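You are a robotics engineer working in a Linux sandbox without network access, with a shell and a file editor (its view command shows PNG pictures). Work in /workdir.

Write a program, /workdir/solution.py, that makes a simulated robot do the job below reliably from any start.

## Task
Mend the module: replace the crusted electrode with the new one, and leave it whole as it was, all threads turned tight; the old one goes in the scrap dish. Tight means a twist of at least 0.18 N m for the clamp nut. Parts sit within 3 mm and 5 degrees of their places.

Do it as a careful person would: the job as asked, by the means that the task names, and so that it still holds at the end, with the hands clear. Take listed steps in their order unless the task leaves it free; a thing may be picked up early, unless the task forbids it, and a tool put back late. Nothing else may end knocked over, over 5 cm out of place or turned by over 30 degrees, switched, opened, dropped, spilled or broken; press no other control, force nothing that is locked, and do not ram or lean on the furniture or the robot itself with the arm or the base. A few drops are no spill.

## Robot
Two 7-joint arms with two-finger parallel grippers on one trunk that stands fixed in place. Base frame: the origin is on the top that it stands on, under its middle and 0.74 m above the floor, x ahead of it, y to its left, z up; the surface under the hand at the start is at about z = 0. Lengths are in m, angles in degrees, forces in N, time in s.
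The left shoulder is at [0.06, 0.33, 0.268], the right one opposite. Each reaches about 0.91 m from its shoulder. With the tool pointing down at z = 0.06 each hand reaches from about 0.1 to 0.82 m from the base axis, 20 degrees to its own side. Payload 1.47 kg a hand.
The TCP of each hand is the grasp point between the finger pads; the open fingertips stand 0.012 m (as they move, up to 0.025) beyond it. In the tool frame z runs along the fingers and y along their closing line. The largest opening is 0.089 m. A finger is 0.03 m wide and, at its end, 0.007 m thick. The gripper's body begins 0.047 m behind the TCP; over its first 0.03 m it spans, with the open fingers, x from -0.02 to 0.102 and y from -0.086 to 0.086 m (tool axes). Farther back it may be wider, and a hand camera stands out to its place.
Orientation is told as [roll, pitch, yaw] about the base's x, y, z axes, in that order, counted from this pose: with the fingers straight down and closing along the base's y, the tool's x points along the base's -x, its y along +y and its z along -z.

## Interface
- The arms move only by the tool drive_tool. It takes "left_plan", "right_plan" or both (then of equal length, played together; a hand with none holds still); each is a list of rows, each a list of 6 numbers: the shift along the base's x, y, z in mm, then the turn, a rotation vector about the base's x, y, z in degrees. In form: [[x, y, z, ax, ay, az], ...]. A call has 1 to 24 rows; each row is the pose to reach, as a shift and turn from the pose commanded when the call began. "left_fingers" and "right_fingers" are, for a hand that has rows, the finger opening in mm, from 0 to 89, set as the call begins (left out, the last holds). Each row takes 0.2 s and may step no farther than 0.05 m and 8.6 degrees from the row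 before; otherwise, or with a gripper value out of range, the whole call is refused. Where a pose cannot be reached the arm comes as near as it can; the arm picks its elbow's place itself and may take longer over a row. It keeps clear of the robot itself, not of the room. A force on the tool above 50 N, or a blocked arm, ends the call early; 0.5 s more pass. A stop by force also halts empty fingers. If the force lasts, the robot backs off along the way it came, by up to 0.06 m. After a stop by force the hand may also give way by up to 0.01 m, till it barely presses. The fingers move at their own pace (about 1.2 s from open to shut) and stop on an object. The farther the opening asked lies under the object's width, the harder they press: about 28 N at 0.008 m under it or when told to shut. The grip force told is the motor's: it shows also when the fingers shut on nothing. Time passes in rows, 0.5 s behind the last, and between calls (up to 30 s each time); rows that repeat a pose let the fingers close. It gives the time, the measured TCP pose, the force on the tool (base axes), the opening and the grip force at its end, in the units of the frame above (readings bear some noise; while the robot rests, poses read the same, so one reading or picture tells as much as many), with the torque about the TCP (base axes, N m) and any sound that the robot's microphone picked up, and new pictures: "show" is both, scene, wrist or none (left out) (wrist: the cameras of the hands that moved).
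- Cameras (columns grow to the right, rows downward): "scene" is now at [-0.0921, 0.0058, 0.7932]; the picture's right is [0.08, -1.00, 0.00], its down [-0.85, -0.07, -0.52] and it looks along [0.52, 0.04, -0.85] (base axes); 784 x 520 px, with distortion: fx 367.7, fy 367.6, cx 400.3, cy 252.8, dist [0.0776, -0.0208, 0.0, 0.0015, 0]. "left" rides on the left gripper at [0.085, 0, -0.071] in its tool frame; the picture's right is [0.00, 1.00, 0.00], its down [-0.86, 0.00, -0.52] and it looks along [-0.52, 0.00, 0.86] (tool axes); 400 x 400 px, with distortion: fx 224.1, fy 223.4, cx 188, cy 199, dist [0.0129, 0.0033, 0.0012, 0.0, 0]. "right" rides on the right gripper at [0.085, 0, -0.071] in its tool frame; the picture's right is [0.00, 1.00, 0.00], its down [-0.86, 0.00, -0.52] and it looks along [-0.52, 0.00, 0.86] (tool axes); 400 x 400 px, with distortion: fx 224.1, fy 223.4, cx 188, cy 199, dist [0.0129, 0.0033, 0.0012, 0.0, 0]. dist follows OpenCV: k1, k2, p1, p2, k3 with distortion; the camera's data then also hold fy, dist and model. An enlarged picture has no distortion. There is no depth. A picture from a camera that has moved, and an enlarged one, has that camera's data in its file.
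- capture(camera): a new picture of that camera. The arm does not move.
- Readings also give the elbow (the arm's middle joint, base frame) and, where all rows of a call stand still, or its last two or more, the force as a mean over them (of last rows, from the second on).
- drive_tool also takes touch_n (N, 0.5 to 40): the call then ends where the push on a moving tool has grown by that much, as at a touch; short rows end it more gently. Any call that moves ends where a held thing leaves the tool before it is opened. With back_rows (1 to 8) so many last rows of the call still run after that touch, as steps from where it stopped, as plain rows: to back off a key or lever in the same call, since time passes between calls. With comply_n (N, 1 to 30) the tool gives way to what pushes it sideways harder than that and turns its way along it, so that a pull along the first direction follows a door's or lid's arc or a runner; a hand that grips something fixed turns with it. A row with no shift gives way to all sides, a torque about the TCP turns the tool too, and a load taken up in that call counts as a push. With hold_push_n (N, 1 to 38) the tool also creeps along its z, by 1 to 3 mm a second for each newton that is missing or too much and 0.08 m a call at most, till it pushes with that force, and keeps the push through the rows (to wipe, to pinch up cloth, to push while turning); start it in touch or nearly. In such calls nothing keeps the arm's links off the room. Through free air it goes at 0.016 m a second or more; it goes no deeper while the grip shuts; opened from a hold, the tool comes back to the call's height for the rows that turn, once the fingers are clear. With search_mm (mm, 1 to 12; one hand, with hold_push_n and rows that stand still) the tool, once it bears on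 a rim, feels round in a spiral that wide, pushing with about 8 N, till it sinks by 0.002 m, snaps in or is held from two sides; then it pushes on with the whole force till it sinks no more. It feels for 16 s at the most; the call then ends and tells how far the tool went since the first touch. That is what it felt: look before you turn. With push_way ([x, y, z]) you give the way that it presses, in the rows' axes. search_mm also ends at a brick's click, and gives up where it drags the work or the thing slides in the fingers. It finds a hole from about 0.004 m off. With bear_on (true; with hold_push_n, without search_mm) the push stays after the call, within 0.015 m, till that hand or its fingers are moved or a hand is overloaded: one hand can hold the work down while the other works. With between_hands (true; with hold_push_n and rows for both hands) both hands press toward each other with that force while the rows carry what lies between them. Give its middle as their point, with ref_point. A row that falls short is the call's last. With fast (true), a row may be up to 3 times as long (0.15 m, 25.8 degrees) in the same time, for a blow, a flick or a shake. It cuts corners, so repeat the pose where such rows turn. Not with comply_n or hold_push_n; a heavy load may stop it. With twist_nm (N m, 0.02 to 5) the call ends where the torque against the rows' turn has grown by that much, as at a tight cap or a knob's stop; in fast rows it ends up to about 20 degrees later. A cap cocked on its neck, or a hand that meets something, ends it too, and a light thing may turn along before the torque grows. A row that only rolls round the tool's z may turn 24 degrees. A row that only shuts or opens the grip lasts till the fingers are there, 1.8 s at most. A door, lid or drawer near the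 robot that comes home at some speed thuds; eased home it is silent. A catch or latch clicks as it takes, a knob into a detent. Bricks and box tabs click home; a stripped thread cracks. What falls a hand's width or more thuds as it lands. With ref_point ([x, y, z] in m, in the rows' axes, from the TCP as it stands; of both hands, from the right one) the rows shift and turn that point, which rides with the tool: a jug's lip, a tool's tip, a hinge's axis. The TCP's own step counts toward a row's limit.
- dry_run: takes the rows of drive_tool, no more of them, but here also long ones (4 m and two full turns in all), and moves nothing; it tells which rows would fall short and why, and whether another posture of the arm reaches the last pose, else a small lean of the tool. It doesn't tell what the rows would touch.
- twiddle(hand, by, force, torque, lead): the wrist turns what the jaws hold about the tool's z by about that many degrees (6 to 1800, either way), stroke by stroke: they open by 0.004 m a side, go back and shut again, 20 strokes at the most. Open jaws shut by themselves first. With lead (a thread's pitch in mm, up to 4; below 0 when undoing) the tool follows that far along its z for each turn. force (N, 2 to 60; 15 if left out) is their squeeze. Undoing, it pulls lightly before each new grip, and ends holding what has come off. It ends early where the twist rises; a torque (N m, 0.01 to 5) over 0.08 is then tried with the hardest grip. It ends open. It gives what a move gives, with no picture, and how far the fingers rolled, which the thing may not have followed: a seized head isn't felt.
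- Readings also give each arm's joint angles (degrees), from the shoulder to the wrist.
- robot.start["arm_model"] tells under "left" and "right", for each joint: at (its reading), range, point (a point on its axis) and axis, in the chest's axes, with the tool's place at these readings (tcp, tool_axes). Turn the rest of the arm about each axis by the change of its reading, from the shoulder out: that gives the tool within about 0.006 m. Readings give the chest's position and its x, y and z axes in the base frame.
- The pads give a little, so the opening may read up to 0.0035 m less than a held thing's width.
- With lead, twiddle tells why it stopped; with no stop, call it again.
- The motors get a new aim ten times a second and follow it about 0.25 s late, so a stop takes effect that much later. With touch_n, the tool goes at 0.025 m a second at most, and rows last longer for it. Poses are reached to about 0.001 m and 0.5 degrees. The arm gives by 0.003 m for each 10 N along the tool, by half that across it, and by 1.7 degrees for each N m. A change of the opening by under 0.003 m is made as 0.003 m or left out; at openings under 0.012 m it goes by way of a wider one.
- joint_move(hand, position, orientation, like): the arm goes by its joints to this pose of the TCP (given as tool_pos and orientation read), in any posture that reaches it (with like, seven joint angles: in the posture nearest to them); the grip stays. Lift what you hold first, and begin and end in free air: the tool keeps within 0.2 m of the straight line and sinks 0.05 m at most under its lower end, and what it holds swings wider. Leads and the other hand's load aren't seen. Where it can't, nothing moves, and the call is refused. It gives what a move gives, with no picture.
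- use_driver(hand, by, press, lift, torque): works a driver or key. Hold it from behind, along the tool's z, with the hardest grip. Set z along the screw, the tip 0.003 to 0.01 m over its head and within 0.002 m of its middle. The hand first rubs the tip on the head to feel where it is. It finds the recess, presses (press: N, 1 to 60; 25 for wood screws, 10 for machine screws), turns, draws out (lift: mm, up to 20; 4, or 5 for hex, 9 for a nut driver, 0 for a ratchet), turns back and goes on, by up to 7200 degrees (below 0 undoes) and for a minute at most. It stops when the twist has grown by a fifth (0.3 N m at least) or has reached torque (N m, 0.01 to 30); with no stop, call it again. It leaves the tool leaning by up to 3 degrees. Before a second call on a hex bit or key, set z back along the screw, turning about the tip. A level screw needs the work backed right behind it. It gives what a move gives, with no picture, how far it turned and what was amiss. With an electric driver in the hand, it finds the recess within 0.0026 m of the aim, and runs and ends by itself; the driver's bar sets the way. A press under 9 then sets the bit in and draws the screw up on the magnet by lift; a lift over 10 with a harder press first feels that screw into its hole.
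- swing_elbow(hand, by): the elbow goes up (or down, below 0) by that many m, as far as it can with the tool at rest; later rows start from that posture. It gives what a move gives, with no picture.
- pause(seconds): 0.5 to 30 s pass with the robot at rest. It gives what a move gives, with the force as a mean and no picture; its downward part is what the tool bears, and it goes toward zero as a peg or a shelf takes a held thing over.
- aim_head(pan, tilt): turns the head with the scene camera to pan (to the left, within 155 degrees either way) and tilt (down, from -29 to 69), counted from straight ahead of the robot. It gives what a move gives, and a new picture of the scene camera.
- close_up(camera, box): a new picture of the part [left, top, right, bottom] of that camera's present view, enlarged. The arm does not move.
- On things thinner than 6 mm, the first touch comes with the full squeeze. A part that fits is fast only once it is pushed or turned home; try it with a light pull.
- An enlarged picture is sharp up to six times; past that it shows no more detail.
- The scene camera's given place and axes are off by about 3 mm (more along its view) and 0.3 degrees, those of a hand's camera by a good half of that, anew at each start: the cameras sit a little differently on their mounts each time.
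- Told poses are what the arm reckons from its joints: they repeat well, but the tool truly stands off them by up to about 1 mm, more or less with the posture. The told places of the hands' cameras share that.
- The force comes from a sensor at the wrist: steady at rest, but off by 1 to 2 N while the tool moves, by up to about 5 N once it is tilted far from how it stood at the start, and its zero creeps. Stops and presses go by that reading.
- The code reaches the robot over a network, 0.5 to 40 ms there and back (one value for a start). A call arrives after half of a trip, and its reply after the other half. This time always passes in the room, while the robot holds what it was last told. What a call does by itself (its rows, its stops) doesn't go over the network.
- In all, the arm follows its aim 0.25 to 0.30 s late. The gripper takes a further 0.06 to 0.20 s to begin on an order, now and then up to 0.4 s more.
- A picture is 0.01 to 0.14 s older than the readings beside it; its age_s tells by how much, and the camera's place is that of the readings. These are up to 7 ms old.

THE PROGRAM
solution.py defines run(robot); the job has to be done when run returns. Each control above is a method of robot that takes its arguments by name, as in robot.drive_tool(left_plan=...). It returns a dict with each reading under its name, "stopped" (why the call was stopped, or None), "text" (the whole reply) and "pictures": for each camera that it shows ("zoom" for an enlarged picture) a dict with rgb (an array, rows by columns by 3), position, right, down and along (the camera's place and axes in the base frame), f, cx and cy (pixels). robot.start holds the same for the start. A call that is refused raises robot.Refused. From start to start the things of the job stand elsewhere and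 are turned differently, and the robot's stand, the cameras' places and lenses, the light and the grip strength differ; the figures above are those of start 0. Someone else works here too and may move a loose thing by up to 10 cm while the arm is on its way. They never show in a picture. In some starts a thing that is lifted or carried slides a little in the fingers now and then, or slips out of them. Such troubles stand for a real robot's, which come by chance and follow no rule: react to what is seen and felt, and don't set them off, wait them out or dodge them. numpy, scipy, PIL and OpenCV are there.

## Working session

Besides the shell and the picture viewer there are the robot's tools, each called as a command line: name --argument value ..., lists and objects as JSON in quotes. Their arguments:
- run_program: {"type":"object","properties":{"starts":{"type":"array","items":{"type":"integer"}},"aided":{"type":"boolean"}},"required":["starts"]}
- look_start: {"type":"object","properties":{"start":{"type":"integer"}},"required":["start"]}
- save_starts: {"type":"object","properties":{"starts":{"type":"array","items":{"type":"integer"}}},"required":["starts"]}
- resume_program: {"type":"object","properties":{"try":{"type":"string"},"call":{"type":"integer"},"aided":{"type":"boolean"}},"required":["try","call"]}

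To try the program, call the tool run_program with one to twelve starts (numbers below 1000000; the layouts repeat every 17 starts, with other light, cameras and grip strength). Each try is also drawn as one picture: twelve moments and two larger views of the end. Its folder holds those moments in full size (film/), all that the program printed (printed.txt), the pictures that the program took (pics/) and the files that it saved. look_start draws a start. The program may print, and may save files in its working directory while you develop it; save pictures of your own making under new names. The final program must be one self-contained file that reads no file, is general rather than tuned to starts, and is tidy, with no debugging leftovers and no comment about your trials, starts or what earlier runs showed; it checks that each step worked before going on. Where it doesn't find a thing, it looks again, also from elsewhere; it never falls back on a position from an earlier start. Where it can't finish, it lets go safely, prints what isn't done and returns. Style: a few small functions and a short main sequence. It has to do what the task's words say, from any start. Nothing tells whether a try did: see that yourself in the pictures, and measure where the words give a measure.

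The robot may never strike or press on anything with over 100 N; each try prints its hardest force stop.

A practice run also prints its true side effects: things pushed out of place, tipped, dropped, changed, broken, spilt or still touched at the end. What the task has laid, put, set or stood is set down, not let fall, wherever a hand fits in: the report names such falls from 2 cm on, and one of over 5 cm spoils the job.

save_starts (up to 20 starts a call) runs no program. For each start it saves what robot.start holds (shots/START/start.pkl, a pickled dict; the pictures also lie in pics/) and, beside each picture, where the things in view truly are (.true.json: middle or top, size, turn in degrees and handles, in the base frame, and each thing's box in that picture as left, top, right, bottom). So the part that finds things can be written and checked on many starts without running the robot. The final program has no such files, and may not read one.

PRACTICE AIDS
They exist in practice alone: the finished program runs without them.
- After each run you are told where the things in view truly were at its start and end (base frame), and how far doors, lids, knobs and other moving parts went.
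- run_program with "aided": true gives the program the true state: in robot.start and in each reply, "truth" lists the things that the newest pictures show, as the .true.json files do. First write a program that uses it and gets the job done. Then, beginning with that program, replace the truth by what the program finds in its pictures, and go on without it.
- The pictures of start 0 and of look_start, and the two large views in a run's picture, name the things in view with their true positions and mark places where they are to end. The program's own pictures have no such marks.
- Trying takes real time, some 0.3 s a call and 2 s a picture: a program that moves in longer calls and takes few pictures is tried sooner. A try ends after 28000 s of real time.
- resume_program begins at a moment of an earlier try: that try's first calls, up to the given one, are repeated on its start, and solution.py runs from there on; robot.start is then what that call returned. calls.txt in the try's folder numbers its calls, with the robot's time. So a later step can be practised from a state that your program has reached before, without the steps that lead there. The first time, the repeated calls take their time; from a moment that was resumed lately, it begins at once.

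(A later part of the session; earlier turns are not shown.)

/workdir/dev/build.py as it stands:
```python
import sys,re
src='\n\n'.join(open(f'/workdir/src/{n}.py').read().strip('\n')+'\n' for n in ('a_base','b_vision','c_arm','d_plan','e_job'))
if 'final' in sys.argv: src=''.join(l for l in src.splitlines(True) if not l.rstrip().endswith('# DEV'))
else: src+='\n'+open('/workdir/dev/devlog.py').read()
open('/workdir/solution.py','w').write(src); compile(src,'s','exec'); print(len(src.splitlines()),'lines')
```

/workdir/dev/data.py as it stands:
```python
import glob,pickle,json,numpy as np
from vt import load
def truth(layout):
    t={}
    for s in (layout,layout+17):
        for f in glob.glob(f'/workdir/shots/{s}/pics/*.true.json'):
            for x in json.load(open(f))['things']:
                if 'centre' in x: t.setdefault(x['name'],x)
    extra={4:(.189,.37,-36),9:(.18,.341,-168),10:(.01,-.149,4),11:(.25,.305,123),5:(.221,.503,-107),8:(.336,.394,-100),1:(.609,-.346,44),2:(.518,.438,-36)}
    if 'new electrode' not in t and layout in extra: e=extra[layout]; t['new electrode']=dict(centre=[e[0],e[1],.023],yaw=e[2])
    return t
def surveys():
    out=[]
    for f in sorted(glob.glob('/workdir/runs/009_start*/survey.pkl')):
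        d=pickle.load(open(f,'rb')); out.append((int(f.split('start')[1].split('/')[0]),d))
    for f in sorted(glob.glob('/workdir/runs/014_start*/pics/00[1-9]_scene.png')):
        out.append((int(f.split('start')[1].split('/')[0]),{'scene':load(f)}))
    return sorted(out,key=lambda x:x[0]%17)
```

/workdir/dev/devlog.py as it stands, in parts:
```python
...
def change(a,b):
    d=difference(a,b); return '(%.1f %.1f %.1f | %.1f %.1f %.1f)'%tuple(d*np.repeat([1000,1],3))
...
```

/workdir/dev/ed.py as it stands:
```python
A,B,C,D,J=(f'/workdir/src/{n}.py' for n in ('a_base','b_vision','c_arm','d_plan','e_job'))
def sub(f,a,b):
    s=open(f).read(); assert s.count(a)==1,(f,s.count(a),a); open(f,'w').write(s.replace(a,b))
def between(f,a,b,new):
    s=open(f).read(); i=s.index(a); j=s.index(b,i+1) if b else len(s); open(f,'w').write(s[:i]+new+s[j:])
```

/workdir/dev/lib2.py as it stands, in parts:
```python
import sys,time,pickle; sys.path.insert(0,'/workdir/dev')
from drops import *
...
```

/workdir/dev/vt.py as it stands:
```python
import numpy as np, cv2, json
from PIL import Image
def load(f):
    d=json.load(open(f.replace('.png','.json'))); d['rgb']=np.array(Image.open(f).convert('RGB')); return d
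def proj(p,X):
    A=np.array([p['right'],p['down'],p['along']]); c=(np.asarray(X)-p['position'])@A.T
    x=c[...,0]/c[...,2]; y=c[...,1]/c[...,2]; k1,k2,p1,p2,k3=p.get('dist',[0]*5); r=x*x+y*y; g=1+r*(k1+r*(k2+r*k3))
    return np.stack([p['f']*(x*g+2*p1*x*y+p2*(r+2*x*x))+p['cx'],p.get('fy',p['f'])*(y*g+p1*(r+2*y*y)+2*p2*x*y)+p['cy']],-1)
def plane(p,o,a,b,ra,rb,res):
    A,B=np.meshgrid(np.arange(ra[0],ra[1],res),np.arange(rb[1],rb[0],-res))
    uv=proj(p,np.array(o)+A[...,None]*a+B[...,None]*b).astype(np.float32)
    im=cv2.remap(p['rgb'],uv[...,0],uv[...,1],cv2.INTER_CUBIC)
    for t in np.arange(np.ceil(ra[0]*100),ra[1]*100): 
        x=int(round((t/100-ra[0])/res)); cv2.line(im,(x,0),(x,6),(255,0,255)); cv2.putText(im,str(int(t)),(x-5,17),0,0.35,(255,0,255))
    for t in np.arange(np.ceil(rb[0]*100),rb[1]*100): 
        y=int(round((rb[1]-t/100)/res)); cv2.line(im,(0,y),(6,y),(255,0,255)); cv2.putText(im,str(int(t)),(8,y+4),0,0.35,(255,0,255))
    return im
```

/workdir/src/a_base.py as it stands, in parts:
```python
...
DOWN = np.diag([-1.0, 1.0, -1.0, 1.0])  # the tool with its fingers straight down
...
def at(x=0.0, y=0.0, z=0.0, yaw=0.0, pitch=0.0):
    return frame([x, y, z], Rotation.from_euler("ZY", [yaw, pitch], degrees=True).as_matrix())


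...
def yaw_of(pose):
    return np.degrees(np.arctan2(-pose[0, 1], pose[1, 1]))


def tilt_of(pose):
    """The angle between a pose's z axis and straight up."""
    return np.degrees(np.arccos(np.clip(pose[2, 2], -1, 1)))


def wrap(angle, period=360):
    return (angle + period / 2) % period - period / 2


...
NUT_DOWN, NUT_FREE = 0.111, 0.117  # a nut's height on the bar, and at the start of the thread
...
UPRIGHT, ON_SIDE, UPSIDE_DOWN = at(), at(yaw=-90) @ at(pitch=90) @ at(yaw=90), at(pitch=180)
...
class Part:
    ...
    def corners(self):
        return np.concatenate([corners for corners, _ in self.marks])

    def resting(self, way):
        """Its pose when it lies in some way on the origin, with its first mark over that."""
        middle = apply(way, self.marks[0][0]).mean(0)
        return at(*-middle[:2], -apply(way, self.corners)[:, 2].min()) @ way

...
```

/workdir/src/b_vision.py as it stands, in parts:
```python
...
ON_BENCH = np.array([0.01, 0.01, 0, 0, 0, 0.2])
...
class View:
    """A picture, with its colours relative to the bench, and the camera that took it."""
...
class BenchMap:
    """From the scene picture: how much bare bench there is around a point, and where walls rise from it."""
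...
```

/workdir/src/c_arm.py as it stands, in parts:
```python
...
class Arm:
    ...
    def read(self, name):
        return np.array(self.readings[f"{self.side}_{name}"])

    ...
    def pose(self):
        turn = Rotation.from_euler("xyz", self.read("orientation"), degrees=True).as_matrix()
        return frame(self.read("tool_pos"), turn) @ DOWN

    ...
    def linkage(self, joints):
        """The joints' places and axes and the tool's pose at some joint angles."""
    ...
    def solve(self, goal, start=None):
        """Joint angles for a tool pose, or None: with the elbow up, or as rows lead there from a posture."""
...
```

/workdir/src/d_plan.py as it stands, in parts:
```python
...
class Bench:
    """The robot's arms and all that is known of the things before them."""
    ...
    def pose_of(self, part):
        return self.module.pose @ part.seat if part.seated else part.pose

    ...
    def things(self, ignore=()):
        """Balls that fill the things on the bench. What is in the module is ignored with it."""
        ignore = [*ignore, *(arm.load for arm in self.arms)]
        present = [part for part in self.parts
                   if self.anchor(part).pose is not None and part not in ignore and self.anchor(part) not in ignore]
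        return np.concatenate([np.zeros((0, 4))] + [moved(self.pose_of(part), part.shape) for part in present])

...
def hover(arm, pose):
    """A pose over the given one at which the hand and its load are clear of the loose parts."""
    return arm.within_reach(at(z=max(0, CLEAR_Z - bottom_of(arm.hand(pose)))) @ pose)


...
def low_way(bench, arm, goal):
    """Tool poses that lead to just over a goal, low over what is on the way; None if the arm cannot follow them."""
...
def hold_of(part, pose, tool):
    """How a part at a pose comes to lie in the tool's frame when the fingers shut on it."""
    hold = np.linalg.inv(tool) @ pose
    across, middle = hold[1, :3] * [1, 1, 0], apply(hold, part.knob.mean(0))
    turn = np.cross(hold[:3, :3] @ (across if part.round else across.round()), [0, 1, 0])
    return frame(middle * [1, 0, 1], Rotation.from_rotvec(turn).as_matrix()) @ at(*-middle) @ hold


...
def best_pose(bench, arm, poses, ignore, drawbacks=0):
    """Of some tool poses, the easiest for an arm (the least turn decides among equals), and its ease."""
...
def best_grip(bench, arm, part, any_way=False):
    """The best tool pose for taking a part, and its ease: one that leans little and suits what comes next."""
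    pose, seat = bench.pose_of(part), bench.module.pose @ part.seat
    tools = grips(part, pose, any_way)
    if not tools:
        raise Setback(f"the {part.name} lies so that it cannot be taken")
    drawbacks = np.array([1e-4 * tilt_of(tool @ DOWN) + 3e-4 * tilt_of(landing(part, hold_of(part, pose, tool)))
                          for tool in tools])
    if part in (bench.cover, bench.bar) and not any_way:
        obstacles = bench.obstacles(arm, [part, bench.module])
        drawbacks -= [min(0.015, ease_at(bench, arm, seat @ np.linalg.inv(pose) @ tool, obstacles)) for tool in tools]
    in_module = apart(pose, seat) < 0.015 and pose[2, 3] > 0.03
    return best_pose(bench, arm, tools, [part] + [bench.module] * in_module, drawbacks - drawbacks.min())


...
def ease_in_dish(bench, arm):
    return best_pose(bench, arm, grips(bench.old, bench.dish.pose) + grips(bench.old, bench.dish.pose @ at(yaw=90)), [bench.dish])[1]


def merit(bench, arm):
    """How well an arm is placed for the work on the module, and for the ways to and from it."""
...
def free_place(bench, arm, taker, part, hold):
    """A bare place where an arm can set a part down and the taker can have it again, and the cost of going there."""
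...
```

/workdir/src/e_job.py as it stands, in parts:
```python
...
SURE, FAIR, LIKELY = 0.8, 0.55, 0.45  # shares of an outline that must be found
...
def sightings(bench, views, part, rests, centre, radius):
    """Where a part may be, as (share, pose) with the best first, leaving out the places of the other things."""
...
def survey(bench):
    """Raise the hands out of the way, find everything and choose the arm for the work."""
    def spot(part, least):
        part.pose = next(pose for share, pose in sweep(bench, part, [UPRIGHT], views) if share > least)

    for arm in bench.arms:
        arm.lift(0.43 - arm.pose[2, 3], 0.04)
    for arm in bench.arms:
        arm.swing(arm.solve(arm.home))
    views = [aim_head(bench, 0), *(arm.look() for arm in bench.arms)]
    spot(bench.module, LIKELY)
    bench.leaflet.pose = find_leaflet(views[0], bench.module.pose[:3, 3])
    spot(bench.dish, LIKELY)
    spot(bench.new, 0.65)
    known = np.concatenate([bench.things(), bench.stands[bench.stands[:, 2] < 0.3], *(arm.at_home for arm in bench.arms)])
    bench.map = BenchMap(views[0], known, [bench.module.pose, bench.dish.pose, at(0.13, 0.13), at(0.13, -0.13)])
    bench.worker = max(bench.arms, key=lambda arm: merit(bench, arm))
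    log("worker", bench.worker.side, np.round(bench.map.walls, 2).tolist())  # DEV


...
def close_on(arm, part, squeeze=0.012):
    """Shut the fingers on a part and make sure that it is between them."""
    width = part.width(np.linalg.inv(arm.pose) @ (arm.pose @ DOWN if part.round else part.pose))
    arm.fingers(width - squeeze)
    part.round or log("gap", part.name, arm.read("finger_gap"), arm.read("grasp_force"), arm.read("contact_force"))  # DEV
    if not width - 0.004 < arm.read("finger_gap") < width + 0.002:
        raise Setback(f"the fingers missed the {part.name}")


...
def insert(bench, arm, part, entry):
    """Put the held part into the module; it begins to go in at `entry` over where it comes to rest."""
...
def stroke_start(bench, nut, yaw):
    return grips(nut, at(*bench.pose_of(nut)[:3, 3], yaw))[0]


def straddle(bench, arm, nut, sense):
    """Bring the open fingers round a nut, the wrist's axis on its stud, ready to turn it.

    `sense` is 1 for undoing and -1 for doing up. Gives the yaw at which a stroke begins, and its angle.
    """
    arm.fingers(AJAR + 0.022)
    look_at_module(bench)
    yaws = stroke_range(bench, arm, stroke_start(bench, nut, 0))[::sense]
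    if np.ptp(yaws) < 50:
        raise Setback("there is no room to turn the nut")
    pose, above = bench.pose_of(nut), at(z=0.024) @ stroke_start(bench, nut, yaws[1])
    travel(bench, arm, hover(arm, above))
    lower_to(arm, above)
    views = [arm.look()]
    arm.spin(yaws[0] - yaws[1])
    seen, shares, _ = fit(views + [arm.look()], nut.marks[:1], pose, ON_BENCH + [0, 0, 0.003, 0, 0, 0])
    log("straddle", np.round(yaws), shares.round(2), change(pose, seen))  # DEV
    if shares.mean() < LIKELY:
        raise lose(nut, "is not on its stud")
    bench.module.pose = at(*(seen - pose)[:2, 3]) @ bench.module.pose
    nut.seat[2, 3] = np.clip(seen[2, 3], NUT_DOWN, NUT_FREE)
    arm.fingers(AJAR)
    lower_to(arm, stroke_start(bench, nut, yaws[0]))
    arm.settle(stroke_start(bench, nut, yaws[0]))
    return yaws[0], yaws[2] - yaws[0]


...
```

```bash
cd /workdir; python3 - <<'EOF'
import sys; sys.path.insert(0,'/workdir/dev')
from ed import *
sub(J,'(arm.pose @ DOWN if part.round else part.pose))','part.pose)')
sub(J,'''    pose, above = bench.pose_of(nut), at(z=0.024) @ stroke_start(bench, nut, yaws[1])''','''    nut.pose, above = bench.pose_of(nut), at(z=0.024) @ stroke_start(bench, nut, yaws[1])''')
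sub(J,'nut.marks[:1], pose, ON_BENCH +','nut.marks[:1], nut.pose, ON_BENCH +')
sub(J,'shares.round(2), change(pose, seen))','shares.round(2), change(nut.pose, seen))')
sub(J,'at(*(seen - pose)[:2, 3]) @ bench.module.pose','at(*(seen - nut.pose)[:2, 3]) @ bench.module.pose')
EOF
cat > dev/off.py <<'EOF'
import sys,time,pickle,glob; sys.path.insert(0,'/workdir/dev')
from data import *
def log(*a): pass
exec(''.join(open(f'/workdir/src/{n}.py').read() for n in ('a_base','b_vision','c_arm','d_plan','e_job')))
np.set_printoptions(suppress=True,precision=3,linewidth=200)
DISH={9:(.226,-.174,-119),11:(.203,-.178,-71)}
class Fake: start=pickle.load(open('/workdir/shots/0/start.pkl','rb'))
def setq(a,q):
    T=a.linkage(q)[2]; a.readings.update({a.side+'_joint angles':q,a.side+'_tool_pos':T[:3,3],a.side+'_orientation':Rotation.from_matrix((T@DOWN)[:3,:3]).as_euler('xyz',degrees=True)})
def tr(s):
    t=truth(s%17)
    if s%17 in DISH: e=DISH[s%17]; t['scrap dish']=dict(centre=e[:2],yaw=e[2])
    return t
def setup(s,d):
    t=tr(s); b=Bench(Fake); P=lambda n: at(*t[n]['centre'][:2],yaw=t[n]['yaw'])
    b.module.pose,b.new.pose,b.dish.pose,b.leaflet.pose=P('electrode module'),P('new electrode'),P('scrap dish'),P('module leaflet')
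    for a in b.arms: setq(a,a.solve(a.home))
    known=np.concatenate([b.things(),b.stands[b.stands[:,2]<.3],*[a.at_home for a in b.arms]])
    b.map=BenchMap(View(d['scene']),known,[b.module.pose,b.dish.pose,at(.13,.13),at(.13,-.13)]); return b
def run_surveys(run):
    out=[]
    for d in sorted(glob.glob(f'/workdir/runs/{run}_start*')):
        f=sorted(glob.glob(d+'/pics/*.png')); i=[k for k,x in enumerate(f) if x.endswith('scene.png') and '/000_' not in x][0]
        out.append((int(d.split('start')[1]),{x.split('_')[-1][:-4]:load(x) for x in f[i:i+3]}))
    return out
EOF
cat > dev/s1.py <<'EOF'
from off import *
for s,d in sorted([x for r in sys.argv[1:] for x in run_surveys(r)],key=lambda x:x[0]%17):
    t=tr(s); b=Bench(Fake); V=[View(d[c]) for c in ('scene','left','right')]; t0=time.time(); line=f'{s%17:2d} {s}'
    for n,p in (('electrode module',b.module),('scrap dish',b.dish),('new electrode',b.new)):
        h=sightings(b,V,p,[p.resting(UPRIGHT)],[.35,0,0],.68); e=[np.linalg.norm(q[:2,3]-t[n]['centre'][:2]) for _,q in h]
        line+=' | '+('%.2f %4.0fmm %3.0f wrong %.2f'%(h[0][0],e[0]*1000,wrap(yaw_of(h[0][1])-t[n]['yaw'],180),max([x[0] for x,k in zip(h,e) if k>.03]+[0])) if h else 'none')
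        p.pose=at(*t[n]['centre'][:2],yaw=t[n]['yaw'])
        if p is b.module: b.leaflet.pose=at(*t['module leaflet']['centre'][:2],yaw=t['module leaflet']['yaw'])
    print(line,'%.0fs'%(time.time()-t0),flush=True)
EOF
ls runs | cut -c1-3 | uniq -c | tr '\n' ' '; cd dev; python3 s1.py 020 021 022
```

```text
      1 002       1 003       1 004       1 005       1 006      11 008       6 009       1 010       1 011       1 012       1 013      12 014       1 015       1 016       1 017       1 018       8 019      11 020      12 021      12 022  0 204 | 0.50   42mm   0 wrong 0.50 | 0.81    4mm   1 wrong 0.00 | 0.88    8mm  -3 wrong 0.53 9s
 0 340 | 0.49   39mm   1 wrong 0.49 | 0.83    3mm   0 wrong 0.00 | 0.91    4mm  -3 wrong 0.53 9s
 1 205 | none | 0.69    4mm  -0 wrong 0.00 | 0.85    2mm  -0 wrong 0.46 10s
 1 341 | none | 0.76    7mm  -0 wrong 0.00 | 0.88   11mm  -5 wrong 0.53 9s
 2 206 | 0.46   39mm  -1 wrong 0.46 | 0.70    4mm   1 wrong 0.00 | 0.82    5mm  -3 wrong 0.00 9s
 2 342 | none | 0.90    7mm   0 wrong 0.00 | 0.85    1mm   4 wrong 0.53 10s
 3 207 | none | 0.77    5mm  -2 wrong 0.00 | 0.86    7mm   2 wrong 0.00 10s
 3 309 | none | 0.73    3mm  -1 wrong 0.00 | 0.87    4mm  -4 wrong 0.50 9s
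 3 343 | none | 0.62    2mm  -2 wrong 0.00 | 0.83    7mm  -5 wrong 0.55 9s
 4 208 | 0.49  643mm  51 wrong 0.49 | 0.67    5mm  -2 wrong 0.00 | 0.93    3mm  -1 wrong 0.58 9s
 4 310 | 0.47   15mm  -0 wrong 0.00 | 0.62    3mm   0 wrong 0.00 | 0.94    3mm   0 wrong 0.62 9s
 4 344 | 0.52   29mm  -0 wrong 0.48 | 0.69    3mm   0 wrong 0.00 | 0.85    2mm  -1 wrong 0.66 9s
 5 209 | 0.59   34mm  -0 wrong 0.59 | 0.79    1mm  -0 wrong 0.00 | 0.95    7mm   4 wrong 0.65 9s
 5 311 | 0.52   46mm  -0 wrong 0.52 | 0.83    5mm  -0 wrong 0.00 | 0.94    3mm   2 wrong 0.61 9s
 5 345 | 0.60   42mm   0 wrong 0.60 | 0.69    8mm   1 wrong 0.00 | 0.97    6mm  85 wrong 0.61 10s
 6 312 | none | 0.73    5mm   0 wrong 0.00 | 0.90    4mm  86 wrong 0.50 10s
 6 346 | none | 0.71    8mm   0 wrong 0.00 | 0.87   10mm   3 wrong 0.00 10s
 7 211 | none | 0.65    1mm  -1 wrong 0.00 | 0.84    5mm   1 wrong 0.46 9s
 7 313 | 0.47   34mm  -1 wrong 0.47 | 0.79    1mm   0 wrong 0.00 | 0.89    4mm   0 wrong 0.49 9s
 7 347 | 0.46   36mm  -1 wrong 0.46 | 0.67    5mm   1 wrong 0.00 | 0.85    5mm  -0 wrong 0.47 9s
 8 212 | 0.63   20mm   0 wrong 0.00 | 0.75    5mm  -0 wrong 0.00 | 0.95    2mm   1 wrong 0.00 9s
 8 314 | 0.64   23mm  -0 wrong 0.00 | 0.75    2mm  -0 wrong 0.00 | 0.89    4mm   2 wrong 0.47 9s
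 9 349 | 0.46  828mm  11 wrong 0.46 | 0.75    5mm  -1 wrong 0.00 | 0.94    1mm   0 wrong 0.69 9s
10 316 | none | 0.79    3mm   1 wrong 0.00 | 0.83    2mm   4 wrong 0.00 9s
11 300 | 0.46  679mm  34 wrong 0.46 | 0.69   10mm  -2 wrong 0.00 | 0.91    2mm  -0 wrong 0.64 9s
12 352 | 0.49   21mm  -0 wrong 0.00 | 0.81    3mm  -0 wrong 0.00 | 0.89    1mm   0 wrong 0.00 9s
13 200 | none | 0.73    4mm   1 wrong 0.00 | 0.80    3mm  -4 wrong 0.00 10s
13 302 | 0.47   42mm  -0 wrong 0.47 | 0.88    4mm   1 wrong 0.00 | 0.85    3mm  -1 wrong 0.00 10s
13 353 | none | 0.71    4mm   0 wrong 0.00 | 0.80    5mm  -5 wrong 0.00 10s
14 201 | 0.50   44mm   0 wrong 0.50 | 0.88    7mm   0 wrong 0.00 | 0.91    6mm  -7 wrong 0.55 9s
14 303 | 0.48   44mm   0 wrong 0.48 | 0.90    3mm   0 wrong 0.00 | 0.90    6mm  89 wrong 0.60 9s
15 304 | 0.57   28mm  -0 wrong 0.57 | 0.77    5mm  -1 wrong 0.00 | 0.89    4mm  -0 wrong 0.48 9s
15 355 | 0.57    9mm   0 wrong 0.53 | 0.81    3mm  -0 wrong 0.00 | 0.86    0mm -89 wrong 0.00 8s
16 203 | 0.46   39mm  -0 wrong 0.46 | 0.69    2mm  -1 wrong 0.00 | 0.84    8mm  -5 wrong 0.00 8s
16 305 | 0.47   37mm  -0 wrong 0.47 | 0.69    2mm  -0 wrong 0.00 | 0.89    2mm  -4 wrong 0.48 9s
```

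```bash
cd /workdir; python3 - <<'EOF'
import sys; sys.path.insert(0,'/workdir/dev')
from ed import *
sub(A,'return np.concatenate([corners for corners, _ in self.marks])','return np.concatenate([np.zeros((1, 3))] + [corners for corners, _ in self.marks])')
EOF
cd dev; python3 s1.py 020 021 022 | cut -c1-75
```

```text
 0 204 | 0.87    5mm   1 wrong 0.00 | 0.81    4mm   1 wrong 0.00 | 0.88    
 0 340 | 0.86    4mm  -0 wrong 0.00 | 0.83    3mm   0 wrong 0.00 | 0.91    
 1 205 | 0.90    2mm   0 wrong 0.00 | 0.69    4mm  -0 wrong 0.00 | 0.85    
 1 341 | 0.95    4mm   0 wrong 0.00 | 0.76    7mm  -0 wrong 0.00 | 0.88   1
 2 206 | 0.95    5mm  -0 wrong 0.00 | 0.70    4mm   1 wrong 0.00 | 0.82    
 2 342 | 0.96    2mm  -0 wrong 0.00 | 0.90    7mm   0 wrong 0.00 | 0.85    
 3 207 | 0.90    7mm  -1 wrong 0.00 | 0.77    5mm  -2 wrong 0.00 | 0.86    
 3 309 | 0.90    5mm  -1 wrong 0.00 | 0.73    3mm  -1 wrong 0.00 | 0.87    
 3 343 | 0.84    3mm  -0 wrong 0.00 | 0.62    2mm  -2 wrong 0.00 | 0.83    
 4 208 | 0.89    2mm  -0 wrong 0.00 | 0.67    5mm  -2 wrong 0.00 | 0.93    
 4 310 | 0.92    4mm  -0 wrong 0.00 | 0.62    3mm   0 wrong 0.00 | 0.94    
 4 344 | 0.87    3mm  -1 wrong 0.00 | 0.69    3mm   0 wrong 0.00 | 0.85    
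 5 209 | 0.86    3mm  -0 wrong 0.00 | 0.79    1mm  -0 wrong 0.00 | 0.95    
 5 311 | 0.85    1mm  -0 wrong 0.00 | 0.83    5mm  -0 wrong 0.00 | 0.94    
 5 345 | 0.90    8mm  -0 wrong 0.00 | 0.69    8mm   1 wrong 0.00 | 0.97    
 6 312 | 0.89    4mm   0 wrong 0.00 | 0.73    5mm   0 wrong 0.00 | 0.90    
 6 346 | 0.90    7mm   0 wrong 0.00 | 0.71    8mm   0 wrong 0.00 | 0.87   1
 7 211 | 0.87    2mm  -0 wrong 0.00 | 0.65    1mm  -1 wrong 0.00 | 0.84    
 7 313 | 0.92    2mm   0 wrong 0.00 | 0.79    1mm   0 wrong 0.00 | 0.89    
 7 347 | 0.86    1mm   0 wrong 0.00 | 0.67    5mm   1 wrong 0.00 | 0.85    
 8 212 | 0.96    7mm   1 wrong 0.00 | 0.75    5mm  -0 wrong 0.00 | 0.95    
 8 314 | 0.97    1mm   0 wrong 0.00 | 0.75    2mm  -0 wrong 0.00 | 0.89    
 9 349 | 0.91    4mm  -0 wrong 0.46 | 0.75    5mm  -1 wrong 0.00 | 0.94    
10 316 | 0.90    3mm   0 wrong 0.00 | 0.79    3mm   1 wrong 0.00 | 0.83    
11 300 | 0.90    3mm  -0 wrong 0.00 | 0.69   10mm  -2 wrong 0.00 | 0.91    
12 352 | 0.91    1mm  -0 wrong 0.45 | 0.81    3mm  -0 wrong 0.00 | 0.89    
13 200 | 0.83    5mm  -0 wrong 0.00 | 0.73    4mm   1 wrong 0.00 | 0.80    
13 302 | 0.89    2mm  -0 wrong 0.00 | 0.88    4mm   1 wrong 0.00 | 0.85    
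13 353 | 0.87    2mm  -0 wrong 0.00 | 0.71    4mm   0 wrong 0.00 | 0.80    
14 201 | 0.95    3mm   0 wrong 0.00 | 0.88    7mm   0 wrong 0.00 | 0.91    
14 303 | 0.94    5mm   0 wrong 0.00 | 0.90    3mm   0 wrong 0.00 | 0.90    
15 304 | 0.98    4mm  -0 wrong 0.00 | 0.77    5mm  -1 wrong 0.00 | 0.89    
15 355 | 0.97    8mm   0 wrong 0.00 | 0.81    3mm  -0 wrong 0.00 | 0.86    
16 203 | 0.90    3mm   0 wrong 0.00 | 0.69    2mm  -1 wrong 0.00 | 0.84    
16 305 | 0.89    0mm  -0 wrong 0.00 | 0.69    2mm  -0 wrong 0.00 | 0.89    
```

```bash
cd /workdir/dev; cat > s2.py <<'EOF'
"""offline: whole sequence on all layouts"""
from off import *
S={s%17:(s,d) for r in ('020','022','021') for s,d in run_surveys(r)}
def grab(b,a,p,any_way=False):
    T,e=best_grip(b,a,p,any_way); setq(a,a.solve(T)); p.pose=b.pose_of(p); a.load,a.hold=p,hold_of(p,p.pose,T); p.seated=False
    return f' {p.name[:3]}'+(f'({e:.3f})' if e<.015 else '')+(f'[{a.side[0]} lean {tilt_of(T@DOWN):.0f}]' if any_way else '')
def go(b,a,place):
    goal=place@np.linalg.inv(a.hold); w=low_way(b,a,goal); top=w and max((x@a.hold)[2,3] for x in w)
    q=a.solve(goal); setq(a,q); p=a.load; p.pose=place; a.load=None; setq(a,a.solve(hover(a,goal)))
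    return f':{len(w)}/{top*1000:.0f}' if w else ':HIGH'
def parkit(b,a,t): return go(b,a,free_place(b,a,t,a.load,a.hold)[0])
def handy(b,a,p):
    s=''
    for _ in range(4):
        if a is b.worker if p.seated else best_grip(b,a,p)[1]>.008: return s
        h=b.worker if p.seated else max(b.arms,key=lambda e:best_grip(b,e,p,True)[1]+.003*(e is a)); s+=grab(b,h,p,not p.seated)+parkit(b,h,a); setq(h,h.solve(h.home))
    return s+' UNHANDY'
for L in map(int,sys.argv[1:]) if sys.argv[1:] else range(17):
    t0=time.time(); b=setup(*S[L]); me=[merit(b,a) for a in b.arms]; w=b.worker=b.arms[np.argmax(me)]
    line=f'{L:2d} {w.side:5s} {me[0]:.3f} {me[1]:.3f}'
    try:
        for p in (b.cover,*b.nuts,b.bar): line+=grab(b,w,p)+parkit(b,w,w)
        a=max(b.arms,key=lambda e:ease_in_dish(b,e)+.025*(e is w)); line+=handy(b,a,b.old)+grab(b,a,b.old)
        T,e=best_pose(b,a,[b.dish.pose@at(x,0,.004,y)@np.linalg.inv(a.hold) for x in (0,.012,-.012) for y in range(0,360,45)],[b.dish]); line+=go(b,a,T@a.hold)+(f'(dish {e:.3f})' if e<.015 else '')+' |'
        for n in b.nuts: n.seat[2,3]=NUT_FREE
        for p in (b.new,b.bar,*b.nuts,b.cover):
            line+=handy(b,w,p)+grab(b,w,p)
            T,e=best_pose(b,w,[b.module.pose@p.seat@at(yaw=y)@np.linalg.inv(w.hold) for y in (range(0,360,30) if p.round else (0,180) if p is b.new else (0,))],[b.module])
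            line+=go(b,w,T@w.hold)+(f'(seat {e:.3f})' if e<.015 else ''); p.seated=True
    except Setback as x: line+=' !! '+str(x)
    print(line,'%.0fs'%(time.time()-t0),flush=True)
EOF
timeout 560 python3 s2.py
```

```text
Traceback (most recent call last):
  File "/workdir/dev/s2.py", line 19, in <module>
    t0=time.time(); b=setup(*S[L]); me=[merit(b,a) for a in b.arms]; w=b.worker=b.arms[np.argmax(me)]
                                        ~~~~~^^^^^
  File "<string>", line 858, in merit
  File "<string>", line 858, in <genexpr>
  File "<string>", line 826, in best_grip
TypeError: can't multiply sequence by non-int of type 'numpy.bool'
```

```bash
cd /workdir; python3 - <<'EOF'
import sys; sys.path.insert(0,'/workdir/dev')
from ed import *
sub(D,'[part] + [bench.module] * in_module,','[part, bench.module] if in_module else [part],')
sub(J,'spot(bench.module, LIKELY)','spot(bench.module, 0.65)')
sub(J,'spot(bench.dish, LIKELY)','spot(bench.dish, 0.5)')
sub(J,'spot(bench.new, 0.65)','spot(bench.new, 0.73)')
EOF
cd dev; (timeout 560 python3 s2.py 0 1 2 3 4 5 6 7 8 > /tmp/o1 2>&1 &  timeout 560 python3 s2.py 9 10 11 12 13 14 15 16 > /tmp/o2 2>&1; wait); cat /tmp/o1 /tmp/o2
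```

```text
 0 left  0.034 0.030 cov:31/143 nut:29/138 nut:29/138 bar:34/141 cru:37/118 | new:35/136 bar:34/141 nut:29/137 nut:29/138 cov:31/149 2s
 1 right -2.000 0.031 cov:65/143 nut:27/138 nut:58/138 bar:56/216 cru:35/124 | new:22/140 bar:56/216 nut:27/138 nut:58/144 cov:50/166 2s
 2 left  0.027 -2.000 cov:36/143 nut:18/138 nut:36/137 bar:37/141 cru:35/118 | new:20/135 bar:37/141 nut:18/138 nut:36/146 cov:36/149 2s
 3 right 0.024 0.030 cov:34/143 nut:39/138 nut:17/138 bar:53/141 cru:43/141 | new[r lean 45]:65/17 new:56/127 bar:53/141 nut:39/138 nut:17/138 cov:34/149 5s
 4 left  0.023 0.021 cov:58/296 nut:24/138 nut:31/137 bar:46/140 cru:37/118 | new[l lean 33]:51/102 new:22/118 bar:46/140 nut:24/138 nut:31/137 cov:58/296 3s
 5 left  0.033 -2.000 cov:37/143 nut:21/137 nut:35/138 bar:38/141 cru:42/118 | new(0.011):32/117 bar:38/141 nut:21/138 nut:35/138 cov:37/149 2s
 6 left  0.031 -1.038 cov:39/143 nut:39/138 nut:43/138 bar:35/141 cru:47/118 | new:24/118 bar:35/141 nut:39/138 nut:43/145 cov:39/149 2s
 7 left  0.035 0.015 cov:81/143 nut:20/138 nut:35/137 bar:39/141 cru:41/118 | new:35/141 bar:39/141 nut:20/138 nut:35/137 cov:32/149 3s
 8 left  0.033 -0.002 cov:41/143 nut:69/138 nut:42/138 bar:72/141 cru:35/118 | new:26/118 bar:72/141 nut:28/138 nut:42/147 cov:41/149 2s
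 9 left  0.028 -1.021 cov:40/183 nut:78/138 nut:19/138 bar:58/161 cru:49/118 | new[l lean 33]:53/140 new:40/141 bar:56/141 nut:78/138 nut:19/138 cov:40/183 3s
10 left  0.027 0.020 cov:37/143 nut:26/138 nut:32/138 bar:53/141 cru:40/118 | new[r lean 45]:HIGH new:17/118 bar:53/141 nut:26/138 nut:29/138 cov:37/149(seat 0.008) 3s
11 left  0.030 0.026 cov:42/143 nut:26/138 nut:62/137 bar:47/141 cru:40/118 | new[l lean 33]:35/166 new:53/134 bar:47/141 nut:26/137 nut:19/138 cov:42/149 5s
12 right -1.034 0.024 cov:39/143 nut:25/138 nut(0.011):38/138 bar:40/141 cru:36/118(dish 0.012) | new:24/141 bar:40/141 nut:25/138 nut:38/138(seat 0.013) cov:39/149 2s
13 left  0.029 0.029 cov:28/143 nut:20/138 nut:19/138 bar:40/140 cru:38/140 | new[l lean 33]:65/111 new:38/118 bar:40/140 nut:20/137 nut:19/138 cov:28/149 3s
14 left  0.032 -2.000 cov:22/143 nut:21/138 nut:19/138 bar:36/141 cru:46/129 | new[r lean 45]:76/133 new:29/140 bar:36/141 nut:21/138 nut:19/137 cov:22/149 3s
15 left  0.033 -2.000 cov:40/143 nut:34/137 nut:39/138 bar:40/141 cru:48/118 | new:26/132 bar:40/141 nut:78/138 nut:39/147 cov:40/149 2s
16 right 0.021 0.025 cov:42/143 nut:39/137 nut:43/138 bar:42/141 cru:18/118 cru(0.015):27/44 | new[r lean 33]:46/99 new:73/118 bar:42/141 nut:39/137 nut:43/138 cov:42/149 4s
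```

```bash
cd /workdir; python3 dev/build.py
```

```text
1479 lines
```

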